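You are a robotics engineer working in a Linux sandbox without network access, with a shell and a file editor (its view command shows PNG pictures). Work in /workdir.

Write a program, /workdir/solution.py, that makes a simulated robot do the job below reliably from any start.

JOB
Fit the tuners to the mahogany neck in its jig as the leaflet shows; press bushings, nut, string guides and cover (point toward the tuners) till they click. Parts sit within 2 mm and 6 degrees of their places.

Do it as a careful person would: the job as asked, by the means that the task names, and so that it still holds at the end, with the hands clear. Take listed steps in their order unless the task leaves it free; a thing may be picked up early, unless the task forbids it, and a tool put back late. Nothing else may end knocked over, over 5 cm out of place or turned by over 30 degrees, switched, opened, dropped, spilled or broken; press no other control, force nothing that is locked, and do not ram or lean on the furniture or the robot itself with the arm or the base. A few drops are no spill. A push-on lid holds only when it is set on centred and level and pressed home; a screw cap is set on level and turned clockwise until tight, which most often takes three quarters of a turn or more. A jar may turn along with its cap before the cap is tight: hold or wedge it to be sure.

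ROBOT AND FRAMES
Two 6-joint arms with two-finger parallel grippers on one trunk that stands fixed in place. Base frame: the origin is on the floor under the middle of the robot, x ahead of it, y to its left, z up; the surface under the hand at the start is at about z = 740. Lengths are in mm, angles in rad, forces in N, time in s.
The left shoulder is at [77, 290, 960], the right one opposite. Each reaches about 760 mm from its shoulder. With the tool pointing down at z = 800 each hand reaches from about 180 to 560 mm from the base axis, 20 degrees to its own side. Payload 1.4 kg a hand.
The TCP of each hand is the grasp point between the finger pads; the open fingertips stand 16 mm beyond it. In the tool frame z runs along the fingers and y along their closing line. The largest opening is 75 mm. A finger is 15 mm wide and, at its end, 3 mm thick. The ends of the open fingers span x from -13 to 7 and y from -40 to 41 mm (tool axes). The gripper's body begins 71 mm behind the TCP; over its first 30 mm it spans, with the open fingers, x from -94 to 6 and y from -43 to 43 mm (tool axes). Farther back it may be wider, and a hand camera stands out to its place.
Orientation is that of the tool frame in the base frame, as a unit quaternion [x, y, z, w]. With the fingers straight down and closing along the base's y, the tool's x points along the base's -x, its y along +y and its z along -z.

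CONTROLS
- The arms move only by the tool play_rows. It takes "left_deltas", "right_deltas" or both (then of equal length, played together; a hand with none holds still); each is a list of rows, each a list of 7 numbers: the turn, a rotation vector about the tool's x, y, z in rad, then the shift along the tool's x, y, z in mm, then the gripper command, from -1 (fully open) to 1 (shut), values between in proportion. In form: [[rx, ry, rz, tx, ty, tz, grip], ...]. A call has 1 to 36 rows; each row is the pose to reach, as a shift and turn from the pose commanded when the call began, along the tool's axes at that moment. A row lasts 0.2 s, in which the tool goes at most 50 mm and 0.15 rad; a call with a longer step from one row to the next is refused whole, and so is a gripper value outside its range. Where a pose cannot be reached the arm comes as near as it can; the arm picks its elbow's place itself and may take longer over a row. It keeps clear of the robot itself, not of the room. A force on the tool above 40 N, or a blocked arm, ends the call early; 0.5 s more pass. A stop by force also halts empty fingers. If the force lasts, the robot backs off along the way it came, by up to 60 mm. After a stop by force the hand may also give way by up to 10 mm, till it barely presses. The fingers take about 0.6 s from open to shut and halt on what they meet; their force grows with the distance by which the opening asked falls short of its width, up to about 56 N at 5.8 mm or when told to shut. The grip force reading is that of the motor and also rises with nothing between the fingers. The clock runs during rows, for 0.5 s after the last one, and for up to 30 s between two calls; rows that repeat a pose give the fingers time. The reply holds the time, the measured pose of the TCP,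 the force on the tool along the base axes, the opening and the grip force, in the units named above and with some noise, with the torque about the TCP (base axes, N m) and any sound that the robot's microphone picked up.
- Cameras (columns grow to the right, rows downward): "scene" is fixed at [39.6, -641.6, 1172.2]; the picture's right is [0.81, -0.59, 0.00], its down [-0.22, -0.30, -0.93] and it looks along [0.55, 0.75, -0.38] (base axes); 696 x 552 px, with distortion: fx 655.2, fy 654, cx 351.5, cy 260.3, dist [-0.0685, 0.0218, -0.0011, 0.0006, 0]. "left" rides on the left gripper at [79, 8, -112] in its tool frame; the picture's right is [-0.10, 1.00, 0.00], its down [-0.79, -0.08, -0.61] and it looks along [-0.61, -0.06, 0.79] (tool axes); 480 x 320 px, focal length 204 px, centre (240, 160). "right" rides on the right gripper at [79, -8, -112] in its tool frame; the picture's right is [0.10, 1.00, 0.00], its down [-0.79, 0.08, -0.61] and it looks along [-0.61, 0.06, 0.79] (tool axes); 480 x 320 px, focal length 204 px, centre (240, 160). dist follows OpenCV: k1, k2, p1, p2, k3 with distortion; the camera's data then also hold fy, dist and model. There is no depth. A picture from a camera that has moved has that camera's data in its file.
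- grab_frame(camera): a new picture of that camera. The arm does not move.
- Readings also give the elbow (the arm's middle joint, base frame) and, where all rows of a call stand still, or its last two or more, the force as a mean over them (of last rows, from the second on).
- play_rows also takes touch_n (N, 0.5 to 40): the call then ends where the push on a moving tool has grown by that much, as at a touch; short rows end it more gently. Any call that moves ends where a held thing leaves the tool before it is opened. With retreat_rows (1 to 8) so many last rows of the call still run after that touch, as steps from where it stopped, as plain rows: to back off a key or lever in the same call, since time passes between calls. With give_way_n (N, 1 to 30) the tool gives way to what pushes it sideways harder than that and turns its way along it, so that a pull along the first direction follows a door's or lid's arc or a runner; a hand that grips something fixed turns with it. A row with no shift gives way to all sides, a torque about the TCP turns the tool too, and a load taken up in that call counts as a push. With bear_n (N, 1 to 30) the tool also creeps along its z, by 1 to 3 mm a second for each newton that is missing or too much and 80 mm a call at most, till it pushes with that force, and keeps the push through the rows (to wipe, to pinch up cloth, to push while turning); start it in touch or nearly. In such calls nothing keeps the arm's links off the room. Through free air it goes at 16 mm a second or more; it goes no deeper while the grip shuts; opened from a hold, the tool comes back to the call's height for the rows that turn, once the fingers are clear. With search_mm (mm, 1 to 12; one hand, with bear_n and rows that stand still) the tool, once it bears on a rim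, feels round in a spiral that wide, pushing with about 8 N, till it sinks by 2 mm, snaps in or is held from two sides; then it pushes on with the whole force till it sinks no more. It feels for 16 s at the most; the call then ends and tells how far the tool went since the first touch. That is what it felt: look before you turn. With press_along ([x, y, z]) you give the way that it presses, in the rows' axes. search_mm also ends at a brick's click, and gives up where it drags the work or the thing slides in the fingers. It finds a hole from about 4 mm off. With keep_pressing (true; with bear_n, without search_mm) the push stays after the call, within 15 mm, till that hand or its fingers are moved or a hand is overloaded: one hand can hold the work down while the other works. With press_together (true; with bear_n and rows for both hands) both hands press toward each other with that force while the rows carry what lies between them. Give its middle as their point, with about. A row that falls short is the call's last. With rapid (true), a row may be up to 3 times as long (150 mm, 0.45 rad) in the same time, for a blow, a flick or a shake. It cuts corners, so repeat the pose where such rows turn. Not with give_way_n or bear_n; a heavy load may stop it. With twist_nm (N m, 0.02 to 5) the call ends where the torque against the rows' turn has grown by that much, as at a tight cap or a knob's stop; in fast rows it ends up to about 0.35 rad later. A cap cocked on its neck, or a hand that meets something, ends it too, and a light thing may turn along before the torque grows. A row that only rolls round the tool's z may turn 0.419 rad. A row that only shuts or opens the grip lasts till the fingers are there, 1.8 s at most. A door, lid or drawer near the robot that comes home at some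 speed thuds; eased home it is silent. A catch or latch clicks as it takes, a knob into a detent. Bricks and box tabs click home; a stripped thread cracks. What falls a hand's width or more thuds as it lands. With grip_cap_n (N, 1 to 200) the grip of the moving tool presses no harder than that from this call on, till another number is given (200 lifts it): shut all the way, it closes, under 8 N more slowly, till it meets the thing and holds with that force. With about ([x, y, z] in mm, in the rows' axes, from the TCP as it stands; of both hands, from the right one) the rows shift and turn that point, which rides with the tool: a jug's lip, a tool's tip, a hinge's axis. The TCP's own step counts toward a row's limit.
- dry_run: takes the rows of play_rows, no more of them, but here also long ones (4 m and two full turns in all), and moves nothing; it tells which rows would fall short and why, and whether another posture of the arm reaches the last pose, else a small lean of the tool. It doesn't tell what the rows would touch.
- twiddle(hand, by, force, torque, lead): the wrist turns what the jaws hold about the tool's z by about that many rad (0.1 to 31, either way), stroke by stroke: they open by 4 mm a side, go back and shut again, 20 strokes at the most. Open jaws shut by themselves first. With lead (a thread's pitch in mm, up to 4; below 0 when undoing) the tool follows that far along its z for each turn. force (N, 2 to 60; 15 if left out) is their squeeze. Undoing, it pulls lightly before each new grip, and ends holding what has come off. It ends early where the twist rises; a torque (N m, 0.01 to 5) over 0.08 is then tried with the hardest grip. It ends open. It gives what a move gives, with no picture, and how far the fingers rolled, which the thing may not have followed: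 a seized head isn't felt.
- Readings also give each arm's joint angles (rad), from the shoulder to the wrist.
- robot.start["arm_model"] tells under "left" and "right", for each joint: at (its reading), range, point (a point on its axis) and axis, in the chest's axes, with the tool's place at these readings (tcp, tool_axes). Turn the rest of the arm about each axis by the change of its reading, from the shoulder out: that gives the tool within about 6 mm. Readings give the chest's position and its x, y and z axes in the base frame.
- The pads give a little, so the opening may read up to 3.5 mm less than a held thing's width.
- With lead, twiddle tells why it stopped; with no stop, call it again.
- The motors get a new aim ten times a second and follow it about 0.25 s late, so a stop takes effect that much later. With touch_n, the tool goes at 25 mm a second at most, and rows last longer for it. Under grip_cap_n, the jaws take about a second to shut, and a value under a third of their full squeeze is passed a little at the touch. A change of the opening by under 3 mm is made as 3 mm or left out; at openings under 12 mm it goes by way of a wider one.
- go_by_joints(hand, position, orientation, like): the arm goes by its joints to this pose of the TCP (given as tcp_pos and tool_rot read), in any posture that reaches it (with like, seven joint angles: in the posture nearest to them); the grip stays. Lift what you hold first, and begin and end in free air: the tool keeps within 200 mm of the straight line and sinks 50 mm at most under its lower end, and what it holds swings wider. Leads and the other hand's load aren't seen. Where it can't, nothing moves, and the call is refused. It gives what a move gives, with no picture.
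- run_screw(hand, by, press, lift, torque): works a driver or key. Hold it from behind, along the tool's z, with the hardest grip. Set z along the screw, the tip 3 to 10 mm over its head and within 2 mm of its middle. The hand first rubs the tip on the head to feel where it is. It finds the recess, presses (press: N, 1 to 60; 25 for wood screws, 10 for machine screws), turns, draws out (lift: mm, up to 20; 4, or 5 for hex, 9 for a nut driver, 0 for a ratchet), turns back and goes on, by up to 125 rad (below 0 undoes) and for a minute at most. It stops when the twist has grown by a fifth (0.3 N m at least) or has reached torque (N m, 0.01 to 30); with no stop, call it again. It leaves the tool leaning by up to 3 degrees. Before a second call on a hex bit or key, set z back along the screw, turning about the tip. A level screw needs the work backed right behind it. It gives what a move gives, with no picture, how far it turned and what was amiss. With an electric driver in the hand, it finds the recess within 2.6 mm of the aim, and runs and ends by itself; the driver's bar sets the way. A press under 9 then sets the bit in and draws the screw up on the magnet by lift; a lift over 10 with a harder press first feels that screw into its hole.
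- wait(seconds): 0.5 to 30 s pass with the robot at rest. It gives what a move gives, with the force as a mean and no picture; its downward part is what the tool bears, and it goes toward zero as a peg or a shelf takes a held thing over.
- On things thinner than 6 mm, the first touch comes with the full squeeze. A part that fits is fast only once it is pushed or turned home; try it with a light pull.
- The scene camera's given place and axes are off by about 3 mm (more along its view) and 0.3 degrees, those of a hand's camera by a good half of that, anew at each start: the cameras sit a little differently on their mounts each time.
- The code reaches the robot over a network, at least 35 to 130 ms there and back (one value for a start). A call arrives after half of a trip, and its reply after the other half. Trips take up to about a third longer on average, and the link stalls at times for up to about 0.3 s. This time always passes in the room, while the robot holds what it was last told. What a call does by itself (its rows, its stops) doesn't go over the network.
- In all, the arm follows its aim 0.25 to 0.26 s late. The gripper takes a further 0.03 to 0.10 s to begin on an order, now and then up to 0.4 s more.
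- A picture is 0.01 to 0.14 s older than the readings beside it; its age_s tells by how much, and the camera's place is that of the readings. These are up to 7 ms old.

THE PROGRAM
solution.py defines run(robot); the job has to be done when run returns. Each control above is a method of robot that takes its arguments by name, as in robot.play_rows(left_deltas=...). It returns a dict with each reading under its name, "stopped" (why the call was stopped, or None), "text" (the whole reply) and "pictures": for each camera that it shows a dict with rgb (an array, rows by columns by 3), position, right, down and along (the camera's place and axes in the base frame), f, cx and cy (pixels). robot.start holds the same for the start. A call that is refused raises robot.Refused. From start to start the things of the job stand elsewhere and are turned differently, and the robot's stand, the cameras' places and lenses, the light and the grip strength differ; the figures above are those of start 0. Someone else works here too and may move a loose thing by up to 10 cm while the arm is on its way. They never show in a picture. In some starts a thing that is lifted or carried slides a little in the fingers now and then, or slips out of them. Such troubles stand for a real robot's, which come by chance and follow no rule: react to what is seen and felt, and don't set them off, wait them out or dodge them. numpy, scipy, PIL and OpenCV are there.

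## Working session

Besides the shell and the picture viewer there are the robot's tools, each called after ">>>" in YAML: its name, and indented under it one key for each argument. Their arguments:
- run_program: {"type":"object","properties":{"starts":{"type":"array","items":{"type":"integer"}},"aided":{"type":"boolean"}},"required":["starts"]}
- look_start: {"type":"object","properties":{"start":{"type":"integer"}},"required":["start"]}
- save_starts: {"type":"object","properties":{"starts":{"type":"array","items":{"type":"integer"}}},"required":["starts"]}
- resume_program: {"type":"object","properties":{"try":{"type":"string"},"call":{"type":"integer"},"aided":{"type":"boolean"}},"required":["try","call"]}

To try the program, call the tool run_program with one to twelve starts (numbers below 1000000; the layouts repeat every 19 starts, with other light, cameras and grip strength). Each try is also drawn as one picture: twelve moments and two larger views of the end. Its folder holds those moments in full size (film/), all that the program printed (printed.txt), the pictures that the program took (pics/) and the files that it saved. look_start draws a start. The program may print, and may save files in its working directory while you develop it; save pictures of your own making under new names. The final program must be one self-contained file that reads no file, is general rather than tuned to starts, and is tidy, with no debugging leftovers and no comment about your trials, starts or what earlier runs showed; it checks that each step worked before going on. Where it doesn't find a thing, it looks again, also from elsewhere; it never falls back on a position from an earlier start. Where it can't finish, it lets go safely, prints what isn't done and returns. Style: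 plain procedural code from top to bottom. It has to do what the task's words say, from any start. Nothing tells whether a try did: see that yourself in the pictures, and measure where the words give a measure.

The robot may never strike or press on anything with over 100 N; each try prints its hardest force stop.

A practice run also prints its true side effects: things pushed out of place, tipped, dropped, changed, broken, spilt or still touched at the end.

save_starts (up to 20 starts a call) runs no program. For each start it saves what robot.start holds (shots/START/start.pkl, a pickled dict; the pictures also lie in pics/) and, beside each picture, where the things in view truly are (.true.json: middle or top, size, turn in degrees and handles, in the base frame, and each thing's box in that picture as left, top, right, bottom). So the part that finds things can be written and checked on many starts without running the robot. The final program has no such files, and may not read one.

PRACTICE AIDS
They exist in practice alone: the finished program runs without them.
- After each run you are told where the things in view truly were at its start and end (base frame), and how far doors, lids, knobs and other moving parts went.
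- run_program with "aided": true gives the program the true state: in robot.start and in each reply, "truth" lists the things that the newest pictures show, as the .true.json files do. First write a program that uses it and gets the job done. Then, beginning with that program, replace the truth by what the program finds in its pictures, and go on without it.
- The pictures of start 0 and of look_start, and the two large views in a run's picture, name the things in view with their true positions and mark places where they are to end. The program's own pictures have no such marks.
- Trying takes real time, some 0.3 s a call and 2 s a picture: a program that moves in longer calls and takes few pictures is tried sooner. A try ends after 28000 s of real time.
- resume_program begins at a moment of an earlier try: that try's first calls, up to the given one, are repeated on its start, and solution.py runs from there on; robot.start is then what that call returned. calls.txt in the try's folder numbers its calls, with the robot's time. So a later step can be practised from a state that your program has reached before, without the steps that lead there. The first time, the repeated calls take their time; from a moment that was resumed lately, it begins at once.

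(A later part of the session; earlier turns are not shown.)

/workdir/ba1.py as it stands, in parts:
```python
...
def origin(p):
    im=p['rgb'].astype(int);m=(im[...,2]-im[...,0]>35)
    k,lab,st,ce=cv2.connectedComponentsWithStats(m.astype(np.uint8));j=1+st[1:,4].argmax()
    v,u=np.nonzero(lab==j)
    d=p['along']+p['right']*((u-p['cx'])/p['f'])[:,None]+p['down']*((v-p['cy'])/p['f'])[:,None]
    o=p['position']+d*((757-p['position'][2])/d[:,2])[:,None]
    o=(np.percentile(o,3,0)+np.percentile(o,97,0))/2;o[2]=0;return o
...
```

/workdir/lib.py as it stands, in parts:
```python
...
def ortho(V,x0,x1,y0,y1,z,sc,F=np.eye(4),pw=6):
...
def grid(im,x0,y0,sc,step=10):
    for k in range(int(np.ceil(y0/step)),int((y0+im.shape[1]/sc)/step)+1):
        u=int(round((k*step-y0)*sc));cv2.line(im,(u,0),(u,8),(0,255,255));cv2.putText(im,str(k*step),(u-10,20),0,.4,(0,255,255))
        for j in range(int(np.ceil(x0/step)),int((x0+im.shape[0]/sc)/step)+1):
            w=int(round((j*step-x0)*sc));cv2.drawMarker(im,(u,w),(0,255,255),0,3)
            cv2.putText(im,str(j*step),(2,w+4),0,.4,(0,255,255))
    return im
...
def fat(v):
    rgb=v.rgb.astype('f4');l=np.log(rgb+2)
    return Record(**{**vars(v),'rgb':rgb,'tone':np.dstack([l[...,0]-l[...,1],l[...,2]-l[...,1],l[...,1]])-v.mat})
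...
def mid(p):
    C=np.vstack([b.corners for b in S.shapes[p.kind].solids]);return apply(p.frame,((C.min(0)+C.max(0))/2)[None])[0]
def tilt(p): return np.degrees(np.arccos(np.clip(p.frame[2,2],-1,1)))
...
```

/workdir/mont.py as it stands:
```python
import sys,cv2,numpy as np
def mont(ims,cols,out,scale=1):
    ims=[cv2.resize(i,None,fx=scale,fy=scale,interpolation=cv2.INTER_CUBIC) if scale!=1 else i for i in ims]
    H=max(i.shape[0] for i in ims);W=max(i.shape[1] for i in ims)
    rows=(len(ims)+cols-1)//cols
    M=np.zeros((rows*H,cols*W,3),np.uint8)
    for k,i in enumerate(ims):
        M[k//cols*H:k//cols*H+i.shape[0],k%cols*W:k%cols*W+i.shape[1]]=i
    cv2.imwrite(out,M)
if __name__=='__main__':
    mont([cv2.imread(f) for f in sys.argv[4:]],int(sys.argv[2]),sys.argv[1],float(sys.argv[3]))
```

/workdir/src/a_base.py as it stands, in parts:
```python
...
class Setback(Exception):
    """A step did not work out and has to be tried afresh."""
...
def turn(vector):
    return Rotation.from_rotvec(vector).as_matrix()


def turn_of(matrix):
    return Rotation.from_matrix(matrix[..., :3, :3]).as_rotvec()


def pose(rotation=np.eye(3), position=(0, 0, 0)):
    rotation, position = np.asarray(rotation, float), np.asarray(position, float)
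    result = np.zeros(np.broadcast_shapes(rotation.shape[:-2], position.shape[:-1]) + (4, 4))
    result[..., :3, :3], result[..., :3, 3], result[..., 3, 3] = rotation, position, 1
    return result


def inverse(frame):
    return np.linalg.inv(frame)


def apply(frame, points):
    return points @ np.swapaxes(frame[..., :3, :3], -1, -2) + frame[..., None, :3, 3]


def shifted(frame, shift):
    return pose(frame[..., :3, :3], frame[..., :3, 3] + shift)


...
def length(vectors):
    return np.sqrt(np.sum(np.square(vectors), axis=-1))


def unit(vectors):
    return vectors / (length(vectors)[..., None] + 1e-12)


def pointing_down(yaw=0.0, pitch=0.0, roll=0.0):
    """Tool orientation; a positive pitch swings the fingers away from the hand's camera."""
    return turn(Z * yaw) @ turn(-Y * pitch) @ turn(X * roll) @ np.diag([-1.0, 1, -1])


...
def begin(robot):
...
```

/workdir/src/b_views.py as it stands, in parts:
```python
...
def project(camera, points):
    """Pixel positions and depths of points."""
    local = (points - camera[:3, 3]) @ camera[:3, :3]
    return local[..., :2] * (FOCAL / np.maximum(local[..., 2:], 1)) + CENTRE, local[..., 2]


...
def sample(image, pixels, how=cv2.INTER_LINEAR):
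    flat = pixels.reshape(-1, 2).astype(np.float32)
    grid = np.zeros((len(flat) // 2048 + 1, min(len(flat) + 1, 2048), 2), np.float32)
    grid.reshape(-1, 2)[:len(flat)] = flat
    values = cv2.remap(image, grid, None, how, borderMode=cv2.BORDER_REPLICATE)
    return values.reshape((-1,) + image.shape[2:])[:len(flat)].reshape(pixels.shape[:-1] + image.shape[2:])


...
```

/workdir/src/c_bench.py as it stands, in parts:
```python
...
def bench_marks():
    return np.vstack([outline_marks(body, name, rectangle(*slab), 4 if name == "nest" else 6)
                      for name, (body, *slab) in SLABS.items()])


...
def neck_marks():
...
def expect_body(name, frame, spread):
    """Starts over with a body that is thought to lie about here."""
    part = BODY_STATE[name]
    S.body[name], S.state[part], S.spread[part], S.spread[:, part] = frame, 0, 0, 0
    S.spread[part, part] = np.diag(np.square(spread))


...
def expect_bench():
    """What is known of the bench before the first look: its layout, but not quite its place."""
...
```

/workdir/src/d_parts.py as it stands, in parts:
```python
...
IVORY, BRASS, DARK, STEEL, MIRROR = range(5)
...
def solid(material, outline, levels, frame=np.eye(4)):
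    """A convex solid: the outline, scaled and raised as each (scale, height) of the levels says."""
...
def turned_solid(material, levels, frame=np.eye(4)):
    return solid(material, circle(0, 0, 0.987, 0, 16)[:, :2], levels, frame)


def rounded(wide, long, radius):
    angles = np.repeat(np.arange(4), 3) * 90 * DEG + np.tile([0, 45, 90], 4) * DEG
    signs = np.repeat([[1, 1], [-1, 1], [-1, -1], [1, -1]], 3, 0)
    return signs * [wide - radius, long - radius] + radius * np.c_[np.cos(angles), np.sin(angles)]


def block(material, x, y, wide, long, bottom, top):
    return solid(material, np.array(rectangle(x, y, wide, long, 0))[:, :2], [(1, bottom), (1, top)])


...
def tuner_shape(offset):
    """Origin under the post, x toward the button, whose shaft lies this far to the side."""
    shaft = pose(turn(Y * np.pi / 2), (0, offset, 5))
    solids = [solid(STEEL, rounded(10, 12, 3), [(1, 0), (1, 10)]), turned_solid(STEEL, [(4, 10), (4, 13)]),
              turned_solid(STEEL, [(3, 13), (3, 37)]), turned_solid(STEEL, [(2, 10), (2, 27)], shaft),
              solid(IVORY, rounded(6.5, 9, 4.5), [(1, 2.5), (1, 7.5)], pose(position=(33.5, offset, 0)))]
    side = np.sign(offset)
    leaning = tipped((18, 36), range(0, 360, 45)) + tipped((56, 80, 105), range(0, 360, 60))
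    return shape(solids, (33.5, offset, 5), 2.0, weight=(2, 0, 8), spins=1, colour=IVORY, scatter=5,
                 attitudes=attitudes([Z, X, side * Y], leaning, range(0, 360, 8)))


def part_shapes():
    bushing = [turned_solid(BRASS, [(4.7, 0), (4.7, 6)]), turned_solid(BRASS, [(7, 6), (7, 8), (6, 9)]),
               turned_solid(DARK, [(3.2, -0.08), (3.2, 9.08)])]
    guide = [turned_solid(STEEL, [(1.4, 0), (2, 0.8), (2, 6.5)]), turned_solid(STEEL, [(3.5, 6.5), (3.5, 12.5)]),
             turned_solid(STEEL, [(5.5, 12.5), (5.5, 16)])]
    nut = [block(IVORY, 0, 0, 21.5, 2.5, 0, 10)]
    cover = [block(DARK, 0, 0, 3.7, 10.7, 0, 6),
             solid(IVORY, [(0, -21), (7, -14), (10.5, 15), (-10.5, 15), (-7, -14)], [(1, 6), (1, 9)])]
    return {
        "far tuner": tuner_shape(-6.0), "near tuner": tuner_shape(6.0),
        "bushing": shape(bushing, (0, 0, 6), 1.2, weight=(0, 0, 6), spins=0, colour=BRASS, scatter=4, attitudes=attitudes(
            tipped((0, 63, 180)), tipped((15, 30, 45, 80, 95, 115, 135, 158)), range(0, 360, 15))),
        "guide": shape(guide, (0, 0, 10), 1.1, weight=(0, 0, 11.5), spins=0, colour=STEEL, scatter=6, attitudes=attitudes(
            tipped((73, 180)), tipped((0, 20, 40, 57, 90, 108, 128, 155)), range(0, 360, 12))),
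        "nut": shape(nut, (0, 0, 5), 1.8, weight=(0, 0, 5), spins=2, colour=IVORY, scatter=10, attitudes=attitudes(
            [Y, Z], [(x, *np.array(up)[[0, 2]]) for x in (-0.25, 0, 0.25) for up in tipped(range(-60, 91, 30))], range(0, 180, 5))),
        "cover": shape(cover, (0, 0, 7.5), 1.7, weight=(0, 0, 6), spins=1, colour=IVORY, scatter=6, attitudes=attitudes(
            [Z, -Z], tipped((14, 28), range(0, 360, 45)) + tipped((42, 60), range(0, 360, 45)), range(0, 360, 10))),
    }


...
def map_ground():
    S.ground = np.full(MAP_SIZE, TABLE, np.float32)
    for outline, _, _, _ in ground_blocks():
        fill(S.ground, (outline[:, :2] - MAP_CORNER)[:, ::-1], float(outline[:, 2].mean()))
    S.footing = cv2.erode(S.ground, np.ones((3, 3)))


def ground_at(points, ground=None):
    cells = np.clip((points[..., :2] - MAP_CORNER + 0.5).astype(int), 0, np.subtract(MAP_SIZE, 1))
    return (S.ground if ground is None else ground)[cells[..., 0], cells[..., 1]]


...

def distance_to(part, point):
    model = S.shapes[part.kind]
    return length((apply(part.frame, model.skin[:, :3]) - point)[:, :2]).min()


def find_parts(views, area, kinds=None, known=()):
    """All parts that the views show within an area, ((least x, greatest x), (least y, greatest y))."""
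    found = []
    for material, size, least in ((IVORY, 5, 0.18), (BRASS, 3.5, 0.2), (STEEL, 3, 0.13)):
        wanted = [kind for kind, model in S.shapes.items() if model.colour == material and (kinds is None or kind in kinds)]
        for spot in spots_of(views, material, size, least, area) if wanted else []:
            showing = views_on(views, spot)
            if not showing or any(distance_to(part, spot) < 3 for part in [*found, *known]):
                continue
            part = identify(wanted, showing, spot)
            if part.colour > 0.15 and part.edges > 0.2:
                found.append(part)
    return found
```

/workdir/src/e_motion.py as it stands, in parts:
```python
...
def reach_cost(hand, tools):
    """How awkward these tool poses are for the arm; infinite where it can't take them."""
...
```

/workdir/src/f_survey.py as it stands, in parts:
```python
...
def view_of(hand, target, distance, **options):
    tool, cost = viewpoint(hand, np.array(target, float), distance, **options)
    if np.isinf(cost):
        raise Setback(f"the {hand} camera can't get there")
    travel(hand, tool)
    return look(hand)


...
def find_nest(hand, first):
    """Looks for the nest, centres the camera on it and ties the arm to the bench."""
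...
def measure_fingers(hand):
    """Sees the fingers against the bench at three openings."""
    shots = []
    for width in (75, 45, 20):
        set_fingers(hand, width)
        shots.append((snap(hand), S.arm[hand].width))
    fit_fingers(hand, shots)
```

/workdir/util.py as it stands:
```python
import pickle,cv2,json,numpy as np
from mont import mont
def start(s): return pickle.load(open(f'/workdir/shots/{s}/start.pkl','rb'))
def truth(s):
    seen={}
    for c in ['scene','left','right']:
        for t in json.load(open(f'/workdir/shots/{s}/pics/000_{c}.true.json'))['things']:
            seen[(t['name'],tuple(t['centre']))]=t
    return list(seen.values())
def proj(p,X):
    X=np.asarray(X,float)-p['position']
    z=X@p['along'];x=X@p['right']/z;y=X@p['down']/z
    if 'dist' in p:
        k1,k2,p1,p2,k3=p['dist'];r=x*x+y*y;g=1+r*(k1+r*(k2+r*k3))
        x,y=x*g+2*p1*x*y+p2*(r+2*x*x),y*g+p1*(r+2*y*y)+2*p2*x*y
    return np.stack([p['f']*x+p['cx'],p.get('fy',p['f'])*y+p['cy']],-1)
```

```bash
cd /workdir; python3 - <<'E'
import re
p='src/d_parts.py';s=open(p).read()
s=s.replace('''    shaft = pose(turn(Y * np.pi / 2), (0, offset, 5))
    solids = [solid(STEEL, rounded(10, 12, 3), [(1, 0), (1, 10)]), turned_solid(STEEL, [(4, 10), (4, 13)]),
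              turned_solid(STEEL, [(3, 13), (3, 37)]), turned_solid(STEEL, [(2, 10), (2, 27)], shaft),
              solid(IVORY, rounded(6.5, 9, 4.5), [(1, 2.5), (1, 7.5)], pose(position=(33.5, offset, 0)))]
''','''    shaft = pose(turn(Y * np.pi / 2), (0, offset, 5.4))
    solids = [solid(STEEL, rounded(9.8, 11.8, 3.5), [(1, 0), (1, 10.1)]), turned_solid(STEEL, [(4.1, 10.1), (4.1, 13.4)]),
              turned_solid(STEEL, [(2.9, 13.4), (2.9, 36.4)]), turned_solid(STEEL, [(1.55, 9.8), (1.55, 26.5)], shaft),
              solid(IVORY, rounded(6.95, 8.95, 4.6), [(1, 3.7), (1, 7.3)], pose(position=(33.25, offset, 0)))]
''')
s=s.replace('''    bushing = [turned_solid(BRASS, [(4.7, 0), (4.7, 6)]), turned_solid(BRASS, [(7, 6), (7, 8), (6, 9)]),
               turned_solid(DARK, [(3.2, -0.08), (3.2, 9.08)])]
    guide = [turned_solid(STEEL, [(1.4, 0), (2, 0.8), (2, 6.5)]), turned_solid(STEEL, [(3.5, 6.5), (3.5, 12.5)]),
             turned_solid(STEEL, [(5.5, 12.5), (5.5, 16)])]
    nut = [block(IVORY, 0, 0, 21.5, 2.5, 0, 10)]
    cover = [block(DARK, 0, 0, 3.7, 10.7, 0, 6),
             solid(IVORY, [(0, -21), (7, -14), (10.5, 15), (-10.5, 15), (-7, -14)], [(1, 6), (1, 9)])]
''','''    bushing = [turned_solid(BRASS, [(4.55, 0), (4.55, 5.9)]), turned_solid(BRASS, [(7.04, 5.9), (7.04, 7.8), (6.5, 9)]),
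               turned_solid(DARK, [(3.1, -0.08), (3.1, 9.08)])]
    guide = [turned_solid(STEEL, [(1.3, 0), (1.85, 0.8), (1.85, 6.4)]), turned_solid(STEEL, [(3.5, 6.4), (3.5, 12.5)]),
             turned_solid(STEEL, [(5.65, 12.5), (5.65, 15.8)])]
    nut = [block(IVORY, 0, 0, 21.5, 2.45, 0, 9.6)]
    cover = [block(DARK, 0, 0, 3.7, 10.65, 0, 6.1),
             solid(IVORY, [(0, -21.1), (7.1, -13.9), (10.6, 15), (-10.6, 15), (-7.1, -13.9)], [(1, 6.1), (1, 8.95)])]
''')
s=s.replace('''            if part.colour > 0.15 and part.edges > 0.2:
                found.append(part)
    return found''','''            if part.colour > 0.15 and part.edges > 0.2:
                found.append(part)
    kept = []
    for part in sorted(found, key=lambda part: -part.score):
        if all(distance_to(better, middle_of(part)) > 2.5 for better in [*kept, *known]):
            kept.append(part)
    return kept''')
s=s.replace('''def distance_to(part, point):''','''def middle_of(part):
    return apply(part.frame, np.array([S.shapes[part.kind].weight], float))[0]


def distance_to(part, point):''')
open(p,'w').write(s)
E
cat > fnd.py <<'E'
from lib import *
def load(run):
    D=pickle.load(open(f'runs/{run}/views.pkl','rb'));s=int(run.split('start')[1]);st=start(s)
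    begin(Record(start=st));expect_bench();S.body=D['body'];S.origin=D['origin'];S.cradle=None;S.neck_known=False
    if not hasattr(S,'shapes'): S.shapes=part_shapes()
    map_ground()
    return [fat(v) for v in D['V']],s
if __name__=='__main__':
  for run in sys.argv[1:]:
    V,s=load(run);t0=time.time()
    P=find_parts(V,((-220,80),(-90,520)));P+=find_parts(V,((-220,200),(-330,-90)),known=P)
    print(run,'%.0fs'%(time.time()-t0));tr=truth(s)
    C=np.array([t['centre'] for t in tr]);M=np.array([mid(p) for p in P])
    d=(C[None]-M[:,None]-S.origin);k=length(d).argmin(1);off=S.origin+np.median(d[np.arange(len(P)),k],0)
    d=(C[None]-M[:,None]-off);k=length(d).argmin(1)
    for i,p in enumerate(P): print('%-10s'%p.kind,M[i].round(),'tilt %3.0f %d sc %4.0f c %.2f e %.2f'%(tilt(p),p.level,p.score,p.colour,p.edges),'|',tr[k[i]]['name'][:8],tr[k[i]]['tilt'],d[i,k[i]].round(1))
    print('missed',[t['name'] for j,t in enumerate(tr) if j not in k])
E
export OMP_NUM_THREADS=1; python3 fnd.py 008_start0 008_start2 > /tmp/a.txt & python3 fnd.py 008_start9; wait; cat /tmp/a.txt
```

```text
008_start9 27s
cover      [-101.  348.  752.] tilt  38 0 sc 1491 c 0.80 e 0.64 | truss ro 37 [ 0.3  0.1 -0.1]
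nut        [-155.  438.  752.] tilt  90 1 sc 1402 c 0.66 e 0.62 | bone nut 90 [ 0.   0.  -0.1]
bushing    [-137.  295.  755.] tilt   0 1 sc  852 c 0.65 e 0.52 | tuner bu 6 [ 0.4 -0.8  0.1]
bushing    [-125.  263.  754.] tilt   0 1 sc  649 c 0.55 e 0.50 | tuner bu 0 [ 0.4  0.  -0.2]
bushing    [-144.  -11.  754.] tilt   5 0 sc  632 c 0.72 e 0.49 | tuner bu 0 [ 0.3 -0.5 -0.5]
bushing    [-148.   45.  754.] tilt   3 0 sc  592 c 0.60 e 0.51 | tuner bu 0 [-0.3 -0.7 -0.8]
bushing    [-107.   43.  754.] tilt   0 1 sc  583 c 0.77 e 0.46 | tuner bu 0 [-0.5 -0.   0.1]
bushing    [-133.  184.  755.] tilt   3 0 sc  481 c 0.50 e 0.52 | tuner bu 0 [ 0.2 -0.9 -1. ]
guide      [-94. 233. 750.] tilt 161 0 sc  340 c 0.77 e 0.40 | string g 180 [ 0.6 -1.1 -1.4]
guide      [-165.  232.  748.] tilt 180 1 sc  337 c 0.75 e 0.34 | tuner bu 0 [40.8 31.2  5.7]
far tuner  [   1. -152.  768.] tilt   0 1 sc 2096 c 0.70 e 0.41 | bass sid 0 [-0.8  0.1  0.1]
near tuner [  14. -208.  767.] tilt   1 1 sc 1921 c 0.70 e 0.42 | treble s 0 [-0.9  0.5  0.1]
far tuner  [ -80. -116.  768.] tilt   1 1 sc 1784 c 0.73 e 0.42 | bass sid 0 [-0.  -0.2 -0.1]
near tuner [ -83. -226.  767.] tilt   0 1 sc 1759 c 0.75 e 0.44 | treble s 0 [-0.2  1.1  0.3]
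far tuner  [  97. -139.  767.] tilt   0 1 sc 1410 c 0.58 e 0.35 | bass sid 0 [-1.  -0.4  0.2]
near tuner [  86. -292.  762.] tilt  21 0 sc 1192 c 0.67 e 0.29 | treble s 20 [-1.8  2.5  1.1]
missed ['mahogany neck']
008_start0 22s
cover      [-160.  278.  752.] tilt  38 0 sc 1235 c 0.72 e 0.54 | truss ro 38 [ 0.  -0.5 -0.3]
nut        [-97. 428. 745.] tilt   0 1 sc  997 c 0.75 e 0.51 | bone nut 90 [ 0.6  0.3 -2.2]
bushing    [-94. 370. 745.] tilt   0 1 sc  746 c 0.87 e 0.46 | tuner bu 0 [ 0.7 -0.5 -0.2]
bushing    [-140.  209.  754.] tilt   0 1 sc  653 c 0.70 e 0.52 | tuner bu 0 [ 0.7 -0.6 -0.1]
bushing    [-117.    7.  754.] tilt   0 1 sc  604 c 0.79 e 0.45 | tuner bu 0 [ 0.3 -0.4 -0.1]
bushing    [-110.   61.  754.] tilt   0 1 sc  584 c 0.75 e 0.48 | tuner bu 0 [0.7 0.1 0. ]
bushing    [-96. -57. 745.] tilt   0 1 sc  525 c 0.69 e 0.46 | tuner bu 0 [ 0.1 -0.3 -0.1]
bushing    [-100.  264.  746.] tilt  63 1 sc  445 c 0.80 e 0.35 | tuner bu 63 [ 0.6 -0.1  0.5]
guide      [-83. 151. 744.] tilt  73 1 sc  191 c 0.64 e 0.25 | tuner bu 0 [-56.4  56.8   9.6]
guide      [-174.  346.  744.] tilt  73 1 sc  156 c 0.61 e 0.24 | string g 73 [-0.2 -0.4  0.5]
far tuner  [  73. -122.  768.] tilt   1 1 sc 2425 c 0.71 e 0.40 | bass sid 0 [-0.   0.5 -0.3]
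far tuner  [  10. -154.  767.] tilt   0 1 sc 2175 c 0.73 e 0.42 | bass sid 0 [-0.3 -0.2  0.1]
near tuner [-129. -246.  768.] tilt   5 0 sc 2097 c 0.78 e 0.45 | treble s 0 [-0.7  0.5 -0. ]
far tuner  [-102. -160.  767.] tilt   0 1 sc 1912 c 0.74 e 0.43 | bass sid 0 [-0.   0.3  0.2]
near tuner [ -17. -234.  767.] tilt   0 1 sc 1901 c 0.82 e 0.48 | treble s 0 [-0.8  0.5  0.2]
near tuner [  87. -253.  767.] tilt   0 1 sc 1490 c 0.66 e 0.38 | treble s 0 [-0.4  0.7  0.2]
missed ['mahogany neck']
008_start2 35s
cover      [-166.  360.  747.] tilt  40 0 sc 1656 c 0.86 e 0.61 | truss ro 40 [ 0.  -0.1 -0.2]
nut        [-128.  412.  753.] tilt  81 0 sc  930 c 0.86 e 0.64 | bone nut 90 [ 0.4 -0.1 -1.3]
bushing    [-163.  -13.  745.] tilt   0 1 sc  753 c 0.85 e 0.51 | tuner bu 0 [ 0.5 -1.  -0.2]
bushing    [-130.    1.  755.] tilt   6 0 sc  669 c 0.67 e 0.52 | tuner bu 0 [ 0.3 -0.4 -1.3]
bushing    [-95.  50. 745.] tilt   0 1 sc  639 c 0.84 e 0.43 | tuner bu 0 [ 0.3 -1.  -0.2]
bushing    [-113.  273.  754.] tilt   9 0 sc  528 c 0.54 e 0.47 | tuner bu 0 [-0.3  0.9 -0.5]
bushing    [-96. 181. 745.] tilt   0 1 sc  426 c 0.65 e 0.36 | tuner bu 0 [0.2 2.3 0. ]
bushing    [-160.   50.  746.] tilt  63 1 sc  294 c 0.66 e 0.25 | tuner bu 73 [0.1 0.6 0.4]
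guide      [-99. 348. 744.] tilt  73 1 sc  198 c 0.81 e 0.21 | string g 73 [-0.  -1.   0.5]
near tuner [ 122. -264.  767.] tilt   0 1 sc 2472 c 0.81 e 0.47 | treble s 0 [-1.3  0.   0.4]
far tuner  [ 169. -144.  758.] tilt   0 1 sc 2366 c 0.83 e 0.43 | bass sid 0 [-1.5  0.2  0.1]
near tuner [   3. -227.  767.] tilt   0 1 sc 2346 c 0.73 e 0.49 | treble s 0 [-0.3  0.7  0.1]
far tuner  [-154. -239.  762.] tilt  14 0 sc 2059 c 0.85 e 0.44 | bass sid 14 [ 0.9  0.9 -0.4]
far tuner  [ -74. -119.  768.] tilt   0 1 sc 2027 c 0.82 e 0.52 | bass sid 0 [-0.3 -0.5  0. ]
near tuner [ -90. -219.  767.] tilt   0 1 sc 2021 c 0.79 e 0.46 | treble s 0 [-0.   0.   0.1]
missed ['mahogany neck']
```

```bash
cd /workdir; cat > t.py <<'E'
from fnd import *
ims=[]
for run in ('008_start0','008_start9','008_start2'):
    V,s=load(run)
    im=bgr(ortho(V,40,420,-200,620,740,1.4,pw=3),.8);ims.append(grid(im,40,-200,1.4,50))
cv2.imwrite('v/a.png',np.vstack(ims))
E
python3 t.py
```

```text
(no output)
```

View /workdir/v/a.png

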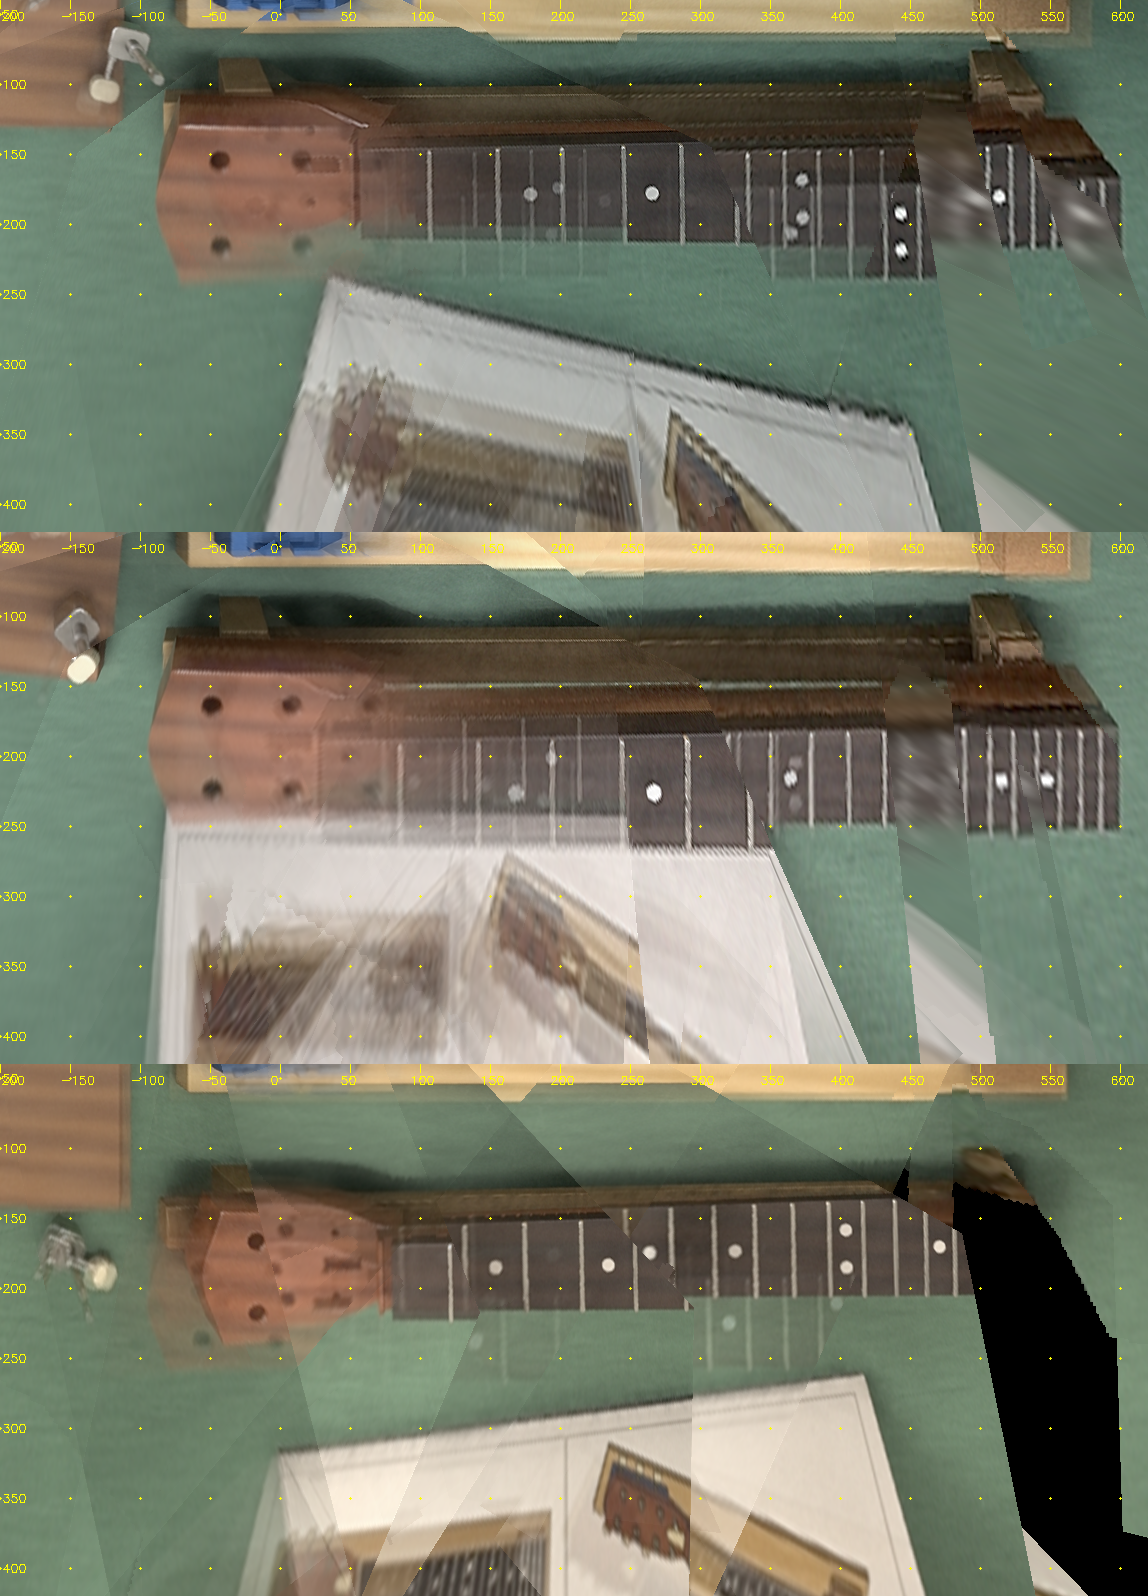

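```bash
cd /workdir
cat > src/g_plan.py <<'E'


# ---------------------------------------------------------------- choosing grips

def gripper_points():
    """Points on the lower part of a finger (y from its inner face), on its upper part, and on the body."""
    def finger(levels, spacing):
        rows = []
        for z in levels:
            low, high, thick = (np.interp(-z, -FINGER_SECTIONS[:, 0], FINGER_SECTIONS[:, k]) for k in (1, 2, 3))
            across = np.linspace(low, high, int((high - low) / spacing) + 2)
            rows += [(x, y, z) for x in across for y in ((0, thick) if x in (low, high) or z == 16 else (thick,))]
        return np.array(rows)

    body = [(x, y, z) for x in (-94, 20) for y in (-43, -21, 0, 21, 43) for z in (-71, -101, -190)]
    body += [(79 + x, y, -112 + z) for x, z in ((15, 13), (-13, 15), (18, -18)) for y in (-24, -8, 8, 24)]
    return finger((16, 13, 10, 6, 2, -2, -6), 4), finger((-11, -18, -25, -33, -42, -51, -60), 14), np.array(body)


LOWER_FINGER, UPPER_FINGER, BODY_POINTS = gripper_points()


def grip_choices(model, holds):
    """Tool poses in a part's frame. A hold is (its centre, the tool's yaws, its width, depths in the pads)."""
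    tools, widths, costs = [], [], []
    for centre, yaws, width, depths in holds:
        spots = np.array([(x, 0, 16 - depth) for x in (-2.5, 0.5, 3.3) for depth in depths])
        inside = np.minimum(16 - spots[:, 2], np.minimum(6 - spots[:, 0], 0.8 * (spots[:, 0] + 5) + 0.6 * (16 - spots[:, 2])))
        for yaw in np.radians(yaws):
            for pitch in np.arange(-180, 180, 6) * DEG:
                rotation = pointing_down(yaw, pitch)
                frames = pose(rotation, centre - spots @ rotation.T)
                x, y, z = np.moveaxis(apply(inverse(frames), model.skin[:, :3]), -1, 0)
                fouled = (abs(y) > width / 2 + 0.3) & (abs(y) < width / 2 + 11 + 0.2 * (16 - z)) & (z < 19) & (x < 9) & (x > -8 - 0.8 * (16 - z))
                clear = ~fouled.any(1)
                tools += list(frames[clear])
                widths += [width] * clear.sum()
                costs += list(0.25 * np.maximum(4.2 - inside[clear], 0) ** 2 + 0.02 * abs(spots[clear, 0] - 0.5))
    return Record(tools=np.array(tools), widths=np.array(widths), costs=np.array(costs))


def part_grips():
    post = [((0, 0, 27), range(0, 360, 15), 5.8, (7,))]
    holds = {"far tuner": post, "near tuner": post,
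             "bushing": [((0, 0, 6.9), range(0, 360, 15), 14.1, (2.2, 3, 3.8, 5))],
             "guide": [((0, 0, 14.1), range(0, 360, 15), 11.3, (2.2, 3, 3.8, 5, 7))],
             "nut": [((0, 0, z), (90, 270), 43.0, (1.2, 1.8, 2.6, 3.6, 5)) for z in (3, 4.8, 6.6)],
             "cover": [((0, -3, 7.5), (0, 180), 36.1, (2.2, 3, 3.8)), ((0, 3, 7.5), (90, 270), 19.5, (2.2, 3, 3.8))]}
    return {kind: grip_choices(S.shapes[kind], holds[kind]) for kind in holds}


def map_obstacles(ignored=None):
    """Heights of the bench and of all parts but one, widened a little and a lot."""
    map_ground()
    heights = S.ground.copy()
    for part in S.parts:
        if part is not ignored:
            points = apply(part.frame, S.shapes[part.kind].skin[:, :3])
            cells = np.clip((points[:, :2] - MAP_CORNER + 0.5).astype(int), 0, np.subtract(MAP_SIZE, 1))
            np.maximum.at(heights, tuple(cells.T), points[:, 2])
    x, y = np.arange(MAP_SIZE[0]) + MAP_CORNER[0], np.arange(MAP_SIZE[1]) + MAP_CORNER[1]
    leaflet = TABLE + np.outer(np.clip(2.4 * (x - 205), 0, 300), y > -105)
    heights = np.maximum(heights, leaflet).astype(np.float32)
    S.obstacles = [cv2.dilate(heights, cv2.getStructuringElement(cv2.MORPH_ELLIPSE, (size, size))) for size in (3, 7, 13)]


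def clash_cost(tools, openings):
    """How close the gripper comes to things in these poses; infinite where it would touch them."""
    def gap(points, heights):
        world = apply(tools.astype(np.float32), points.astype(np.float32))
        return (world[..., 2] - ground_at(world, heights)).min(-1)

    def both(finger):
        points = finger + np.reshape(openings, (-1, 1, 1)) * Y / 2
        return np.concatenate([points, points * [1, -1, 1]], 1)

    tight, wide, wider = S.obstacles
    tips, near = gap(both(LOWER_FINGER), tight), gap(both(LOWER_FINGER), wide)
    rest = np.minimum(gap(both(UPPER_FINGER), wider), gap(BODY_POINTS, wider) - 3)
    cost = 0.5 * np.maximum(1.8 - tips, 0) ** 2 + np.clip(0.5 - near, 0, 2) + 0.04 * np.maximum(8 - rest, 0) ** 2
    return np.where((tips > 0.3) & (rest > 1.5), cost, np.inf)


def pose_cost(hand, tools, openings):
    """How poorly these tool poses suit the arm and the room round them."""
    costs, openings = np.full(len(tools), np.inf), np.broadcast_to(openings, len(tools))
    chosen = np.nonzero((tools[:, 2, 2] < -0.5) & (abs(tools[:, 2, 1]) < 0.72))[0]
    down = tools[chosen]
    costs[chosen] = (reach_cost(hand, down) + 0.3 * np.minimum(reach_cost(hand, shifted(down, 30 * Z)), 10)
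                     + 3 * (1 + down[:, 2, 2]) + 3 * down[:, 2, 1] ** 2 + body_cost(down))
    chosen = np.nonzero(costs < np.inf)[0]
    costs[chosen] += clash_cost(tools[chosen], openings[chosen])
    return costs


def body_cost(tools):
    """A penalty for poses that bring the gripper near the robot's trunk."""
    points = apply(shifted(tools, S.origin), np.array([[95.0, 0, -112], [-94, 0, -90], WRIST]))
    distance = np.hypot(np.maximum(points[..., 0], 0), np.maximum(abs(points[..., 1]) - 120, 0)).min(-1)
    return (np.maximum(190 - distance, 0) / 25) ** 2


def upright_spin(frame):
    """The same pose of a round part, spun so that its y axis is level."""
    level = np.cross(Z, frame[:3, 2])
    level = unit(level) if length(level) > 1e-4 else Y
    return pose(np.c_[np.cross(level, frame[:3, 2]), level, frame[:3, 2]], frame[:3, 3])


def spun(frame, angles):
    return frame @ pose(turn(np.outer(angles, Z)))


def equal_goals(kind, goal):
    """The poses that are as good as the goal, by the part's symmetry."""
    count = S.shapes[kind].spins or 24
    return spun(goal, np.arange(count) * 2 * np.pi / count)


def set_down_costs(hand, kind, goal, chosen):
    """For each of the chosen grips, the least cost of bringing the part to the goal with it."""
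    grips = S.grips[kind]
    tools, openings = grips.tools[chosen], grips.widths[chosen] + OPENING
    if S.shapes[kind].spins:
        return np.min([pose_cost(hand, frame @ tools, openings) for frame in equal_goals(kind, goal)], 0)
    yaws = np.arctan2(-tools[:, 0, 1], tools[:, 1, 1])
    plain = pose(turn(np.outer(-yaws, Z))) @ tools
    _, first, back = np.unique(np.round(plain.reshape(-1, 16), 2) + 0.0, axis=0, return_index=True, return_inverse=True)
    return np.min([pose_cost(hand, frame @ plain[first], openings[first]) for frame in equal_goals(kind, goal)], 0)[back]


OPENING = 7.0  # by this much the fingers stand wider than a part as they come and go


def pick_costs(hand, part):
    grips = S.grips[part.kind]
    tools = part.frame @ grips.tools
    costs = pose_cost(hand, tools, grips.widths + OPENING) + grips.costs
    for tried_hand, tried in getattr(part, "failed", []):
        costs += (tried_hand == hand) * 4 * np.exp(-(length(tools[:, :3, :3] - tried[:3, :3]).sum(1) / 0.9) ** 2)
    return costs


def free_spots(kind, hands, near, count=4):
    """Level, empty places on the bench that suit both of these hands."""
    radius = int(S.shapes[kind].radius if kind.endswith("tuner") else S.shapes[kind].radius + 10)
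    disc = cv2.getStructuringElement(cv2.MORPH_ELLIPSE, (2 * radius + 1,) * 2)
    grid = np.array([(x, y, 0.0) for x in range(-230, 140, 8) for y in range(-300, 420, 8)])
    grid[:, 2] = ground_at(grid)
    even = ground_at(grid, cv2.dilate(S.obstacles[0], disc) - cv2.erode(S.ground, disc)) < 0.5
    spots = grid[even & (grid[:, 2] < 755) & (grid[:, 0] + S.origin[0] > 240)]
    crowding = np.maximum(ground_at(spots, cv2.dilate(S.obstacles[0], np.ones((91, 91)))) - spots[:, 2] - 10, 0)
    costs = crowding / 20 + length(spots[:, :2] - near[:2]) / 250 + 0.7 * (spots[:, 2] > TABLE + 1)
    for hand in hands:
        outward = np.arctan2(*(spots + S.origin - [60, 300 * SIDE[hand], 0])[:, 1::-1].T)
        options = [pose(turn(np.outer(outward, Z)) @ pointing_down(0, pitch), spots + 25 * Z) for pitch in (0, 0.3, 0.6)]
        costs = costs + np.min([reach_cost(hand, tools) + body_cost(tools) + 1.2 * k for k, tools in enumerate(options)], 0)
    chosen = []
    while len(chosen) < count and costs.min(initial=np.inf) < np.inf:
        chosen.append(spots[costs.argmin()])
        costs[length(spots - chosen[-1]) < 55] = np.inf
    return chosen


def rested(kind, rotations, spot):
    """Poses of a part with these orientations that just touch level ground at a spot."""
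    model = S.shapes[kind]
    positions = spot - rotations @ np.array(model.weight, float)
    positions[:, 2] = spot[2] - (rotations[:, 2] @ model.hull.T).min(1)
    return pose(rotations, positions)


def resting_places(hand, kind, tools, openings, goal):
    """The best way to set a part down for a fresh grip: which of these grips, the part's pose, the cost.

    The part is set down as nearly upright as the grip allows, where an arm can take it on to its goal.
    """
    grips, best = S.grips[kind], (None, None, np.inf)
    steep = np.nonzero(grips.tools[:, 2, 2] < -0.8)[0]
    finishing = {each: set_down_costs(each, kind, goal, steep) + grips.costs[steep] for each in HANDS}
    finisher = min(HANDS, key=lambda each: finishing[each].min())
    onward = np.argsort(finishing[finisher])[:400]
    pitches = np.arctan2(-tools[:, 2, 0], -tools[:, 2, 2]) * -1
    yaws = np.arange(24) * 15 * DEG
    for spot in free_spots(kind, {hand, finisher}, goal[:3, 3]):
        upright = rested(kind, turn(np.outer(yaws, Z)), spot)
        later = np.array([np.min(pose_cost(finisher, frame @ grips.tools[steep[onward]], grips.widths[steep[onward]] + OPENING)
                                 + finishing[finisher][onward]) for frame in upright[::1 if S.shapes[kind].spins else 24]])
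        later = np.minimum(np.broadcast_to(later, 24), 12)
        for low, high in ((-33, 50), (-24, 40), (-6, 30)):
            kept = np.clip(pitches, low * DEG, high * DEG)
            tilt = abs(kept - pitches)
            for yaw in yaws:
                rotations = turn(Z * yaw) @ np.array([pointing_down(0, pitch) for pitch in kept]) @ np.swapaxes(tools[:, :3, :3], 1, 2)
                frames = rested(kind, rotations, spot)
                heading = np.round(np.arctan2(rotations[:, 1, 0], rotations[:, 0, 0]) / (15 * DEG)).astype(int) % 24
                costs = pose_cost(hand, frames @ tools, openings) + np.where(tilt < 0.25, later[heading] + 12 * tilt, 12 + 12 * tilt)
                yield frames, costs
E
python3 - <<'E'
from lib import *
print(len(LOWER_FINGER),len(UPPER_FINGER),len(BODY_POINTS))
t=time.time();S.shapes=part_shapes();print(time.time()-t);G=part_grips();print(time.time()-t,{k:len(g.tools) for k,g in G.items()})
for p in (0.3,-0.3): R=pointing_down(0.5,p);print(p,np.arctan2(R[2,0],-R[2,2]),R[2])
E
```

```text
60 58 42
1.181610107421875
2.0946414470672607 {'far tuner': 2147, 'near tuner': 2145, 'bushing': 17280, 'guide': 21600, 'nut': 5400, 'cover': 1425}
0.3 -0.3 [-0.3   0.   -0.96]
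-0.3 0.3 [ 0.3   0.   -0.96]
```

```bash
cd /workdir; python3 - <<'E'
p='src/g_plan.py';s=open(p).read()
i=s.index('def resting_places')
s=s[:i]+'''def staging(hand, kind, tools, openings, grip_costs, goal):
    """The best way to set a part down for a fresh grip, as (which of these grips, the part's pose, the cost).

    The part is set down as nearly upright as the grip allows, where an arm can take it on to its goal.
    """
    grips, best = S.grips[kind], (None, None, np.inf)
    steep = np.nonzero(grips.tools[:, 2, 2] < -0.8)[0]
    finishing = {each: set_down_costs(each, kind, goal, steep) + grips.costs[steep] for each in HANDS}
    finisher = min(HANDS, key=lambda each: finishing[each].min())
    onward = np.argsort(finishing[finisher])[:400 if S.shapes[kind].spins else 2000]
    onward_tools, onward_openings = grips.tools[steep[onward]], grips.widths[steep[onward]] + OPENING
    pitches = np.arctan2(-tools[:, 2, 0], -tools[:, 2, 2])
    spins = turn(np.outer(np.arange(24) * 15 * DEG, Z))
    for spot in free_spots(kind, {hand, finisher}, goal[:3, 3]):
        later = [np.min(pose_cost(finisher, frame @ onward_tools, onward_openings) + finishing[finisher][onward])
                 for frame in rested(kind, spins, spot)[::1 if S.shapes[kind].spins else 24]]
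        later = np.minimum(np.broadcast_to(later, 24), 12)
        for low, high in ((-33, 50), (-26, 43), (-12, 30)):
            kept = np.clip(pitches, low * DEG, high * DEG)
            rotations = turn(np.outer(-kept, Y)) @ pointing_down() @ np.swapaxes(tools[:, :3, :3], 1, 2)
            rotations = (spins[:, None] @ rotations).reshape(-1, 3, 3)
            tilt = np.arccos(np.clip(rotations[:, 2, 2], -1, 1))
            heading = np.round(np.arctan2(rotations[:, 1, 0], rotations[:, 0, 0]) / (15 * DEG)).astype(int) % 24
            frames, which = rested(kind, rotations, spot), np.tile(np.arange(len(tools)), 24)
            costs = grip_costs[which] + 12 * tilt + np.where(tilt < 0.3, later[heading], 12)
            hopeful = np.nonzero(costs < best[2])[0]
            costs[hopeful] += pose_cost(hand, frames[hopeful] @ tools[which[hopeful]], openings[which[hopeful]])
            if len(hopeful) and costs[hopeful].min() < best[2]:
                k = hopeful[costs[hopeful].argmin()]
                best = (which[k], frames[k], costs[k])
    return best


def plan_move(part, goal):
    """Chooses the hand and the grip that bring a part to its goal, or else a step nearer to it."""
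    grips, plans = S.grips[part.kind], []
    costs = {hand: pick_costs(hand, part) for hand in HANDS}
    for hand in HANDS:
        chosen = np.nonzero(costs[hand] < np.inf)[0]
        if len(chosen):
            total = costs[hand][chosen] + set_down_costs(hand, part.kind, goal, chosen)
            plans.append((total.min(), hand, chosen[total.argmin()], True))
    if min(plans, default=[np.inf])[0] > 4:
        pitches = np.arctan2(-grips.tools[:, 2, 0], -grips.tools[:, 2, 2])
        for hand in HANDS:
            ranking = costs[hand] + 12 * abs(pitches - np.clip(pitches, -26 * DEG, 43 * DEG))
            chosen = np.argsort(ranking)[:min(300, np.sum(ranking < np.inf))]
            if len(chosen):
                which, _, cost = staging(hand, part.kind, grips.tools[chosen], grips.widths[chosen] + OPENING, costs[hand][chosen], goal)
                plans += [(cost + 2, hand, chosen[which], False)] * (cost < np.inf)
    cost, hand, index, direct = min(plans, default=[np.inf] * 4)
    if cost == np.inf:
        raise Setback(f"there is no way to grip the {part.kind}")
    return Record(hand=hand, grip=grips.tools[index], width=grips.widths[index], direct=direct, cost=cost)
'''
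s=s.replace('''OPENING = 7.0  # by this much the fingers stand wider than a part as they come and go


''','')
s=s.replace('''LOWER_FINGER, UPPER_FINGER, BODY_POINTS = gripper_points()
''','''LOWER_FINGER, UPPER_FINGER, BODY_POINTS = gripper_points()
OPENING = 7.0  # by this much the fingers stand wider than a part as they come and go
''')
open(p,'w').write(s)
E
cat >> src/f_survey.py <<'E'


SURVEY = {"right": [(0, -110), (-130, -150), (-130, -270), (0, -260), (130, -270), (130, -140), (120, 20), (-130, -30)],
          "left": [(130, 130), (130, 300), (110, 460), (0, 480), (-130, 450), (-130, 330), (-130, 210), (-130, 90)]}
BENCH_AREAS = (((-230, 80), (-90, 540)), ((-230, 210), (-350, -90)))


def find_neck(views):
    """Finds the neck on its cradle by its post holes and fret markers."""
    dots = [(0, y, FINGERBOARD_TOP) for y in (187.5, 245.3, 297, 343, 452.5, 481.3, 506.5)]
    points, signs = np.array([(x, y, HEAD_TOP) for x, y in POSTS] + dots), np.r_[[-1] * 6, [1] * 7]
    guesses = np.array([(x, y, yaw) for x in range(90, 180, 2) for y in range(-50, 40, 2) for yaw in np.arange(-5, 5.1, 0.5) * DEG])
    frames = pose(turn(np.outer(guesses[:, 2], Z)), np.c_[guesses[:, :2], np.full(len(guesses), 764)])
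    places, score = apply(frames, points).astype(np.float32), 0
    for view in views:
        light = view.tone[..., 2]
        blobs = (cv2.GaussianBlur(light, (0, 0), 1.5) - cv2.GaussianBlur(light, (0, 0), 5)) * (view.mask == 0)
        pixels, depth = project(view.camera, places)
        score = score + np.sum(sample(blobs, pixels) * signs * (depth > 20), 1)
    S.cradle, S.neck_known = frames[score.argmax()], True
    expect_body("neck", S.cradle, [0.002, 0.005, 0.01, 1.5, 1.5, 1.0])
    S.marks = np.vstack([bench_marks(), neck_marks()])


def survey():
    """Ties both arms to the bench, and finds the neck and the loose parts."""
    S.shapes, S.parts, S.cradle, S.neck_known = part_shapes(), [], None, False
    S.grips, views = part_grips(), []
    expect_bench()
    for hand in ("right", "left"):
        views.append(find_nest(hand, hand == "right"))
        measure_fingers(hand)
        views += [view_of(hand, (x, y, 750), 210) for x, y in SURVEY[hand]]
    views = [view for view in views if view.matches > 40]
    find_neck(views)
    map_ground()
    for area in BENCH_AREAS:
        S.parts += find_parts(views, area, known=S.parts)
    return views
E
cat > t.py <<'E'
from fnd import *
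GO={'far tuner':pose(position=(21,0,760)),'near tuner':pose(turn(Z*np.pi),(-21,0,760)),'bushing':pose(position=(21,0,785)),'guide':pose(position=(19,70,781)),'nut':pose(position=(0,103,786)),'cover':pose(position=(0,74,781))}
for run in sys.argv[1:]:
    V,s=load(run);t=time.time();find_neck([v for v in V if v.matches>40]);print(S.cradle[:3,3],turn_of(S.cradle)/DEG,time.time()-t);map_ground()
    try: S.parts=pickle.load(open(f'/tmp/parts{s}.pkl','rb'))
    except Exception:
        S.parts=[]
        for area in BENCH_AREAS: S.parts+=find_parts(V,area,known=S.parts)
        pickle.dump(S.parts,open(f'/tmp/parts{s}.pkl','wb'))
    S.grips=part_grips();print(S.origin)
    for p in S.parts:
        if not S.shapes[p.kind].spins: p.frame=upright_spin(p.frame)
        S.body['neck']=S.cradle if 'tuner' in p.kind else pose(position=(0,0,770))
        t=time.time();map_obstacles(p)
        try:
            m=plan_move(p,GO[p.kind]);T=p.frame@m.grip
            print('%-10s'%p.kind,mid(p).round(),'tilt %3.0f'%tilt(p),m.hand,m.direct,'cost %.1f'%m.cost,'pitch %.0f / %.0f'%tuple(np.degrees(np.arctan2(-R[2,0],-R[2,2])) for R in (T,m.grip)),'tip %.1f'%(apply(T,LOWER_FINGER)[:,2].min()),'%.1fs'%(time.time()-t))
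        except Setback as e: print(e)
E
export OMP_NUM_THREADS=1; python3 t.py 008_start0  > /tmp/a.txt 2>&1 & python3 t.py 008_start9; wait; cat /tmp/a.txt
```

```text
[120. -10. 764.] [0. 0. 0.] 0.4887566566467285
[537.48 -66.75   0.  ]
there is no way to grip the cover
[116. -10. 764.] [0.  0.  0.5] 0.49050426483154297
[485.28 -19.43   0.  ]
cover      [-160.  278.  752.] tilt  38 left True cost 2.6 pitch 44 / 6 tip 746.6 0.0s
nut        [-97. 428. 745.] tilt   0 left True cost 2.8 pitch 12 / 12 tip 742.5 0.0s
bushing    [-94. 370. 745.] tilt   0 left True cost 0.7 pitch 24 / 24 tip 741.5 0.1s
bushing    [-140.  209.  754.] tilt   0 left True cost 0.7 pitch 24 / 24 tip 750.4 0.2s
bushing    [-117.    7.  754.] tilt   0 right True cost 0.5 pitch -12 / -12 tip 751.3 0.2s
bushing    [-110.   61.  754.] tilt   0 right True cost 0.5 pitch -18 / -18 tip 750.7 0.2s
bushing    [-96. -57. 745.] tilt   0 right True cost 1.1 pitch 24 / 24 tip 743.2 0.2s
bushing    [-100.  265.  746.] tilt  63 left True cost 3.6 pitch -3 / 60 tip 743.7 0.1s
Traceback (most recent call last):
  File "/workdir/t.py", line 16, in <module>
    m=plan_move(p,GO[p.kind]);T=p.frame@m.grip
  File "/workdir/src/g_plan.py", line 220, in plan_move
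    plans += [(cost + 2, hand, chosen[which], False)] * (cost < np.inf)
             ~~~~~~~~~~~~~~~~~~~~~~~~~~~~~~~~~~~~~~~~~^~~~~~~~~~~~~~~~~
TypeError: can't multiply sequence by non-int of type 'numpy.bool'Traceback (most recent call last):
  File "/workdir/t.py", line 16, in <module>
    m=plan_move(p,GO[p.kind]);T=p.frame@m.grip
  File "/workdir/src/g_plan.py", line 220, in plan_move
    plans += [(cost + 2, hand, chosen[which], False)] * (cost < np.inf)
             ~~~~~~~~~~~~~~~~~~~~~~~~~~~~~~~~~~~~~~~~~^~~~~~~~~~~~~~~~~
TypeError: can't multiply sequence by non-int of type 'numpy.bool'
```

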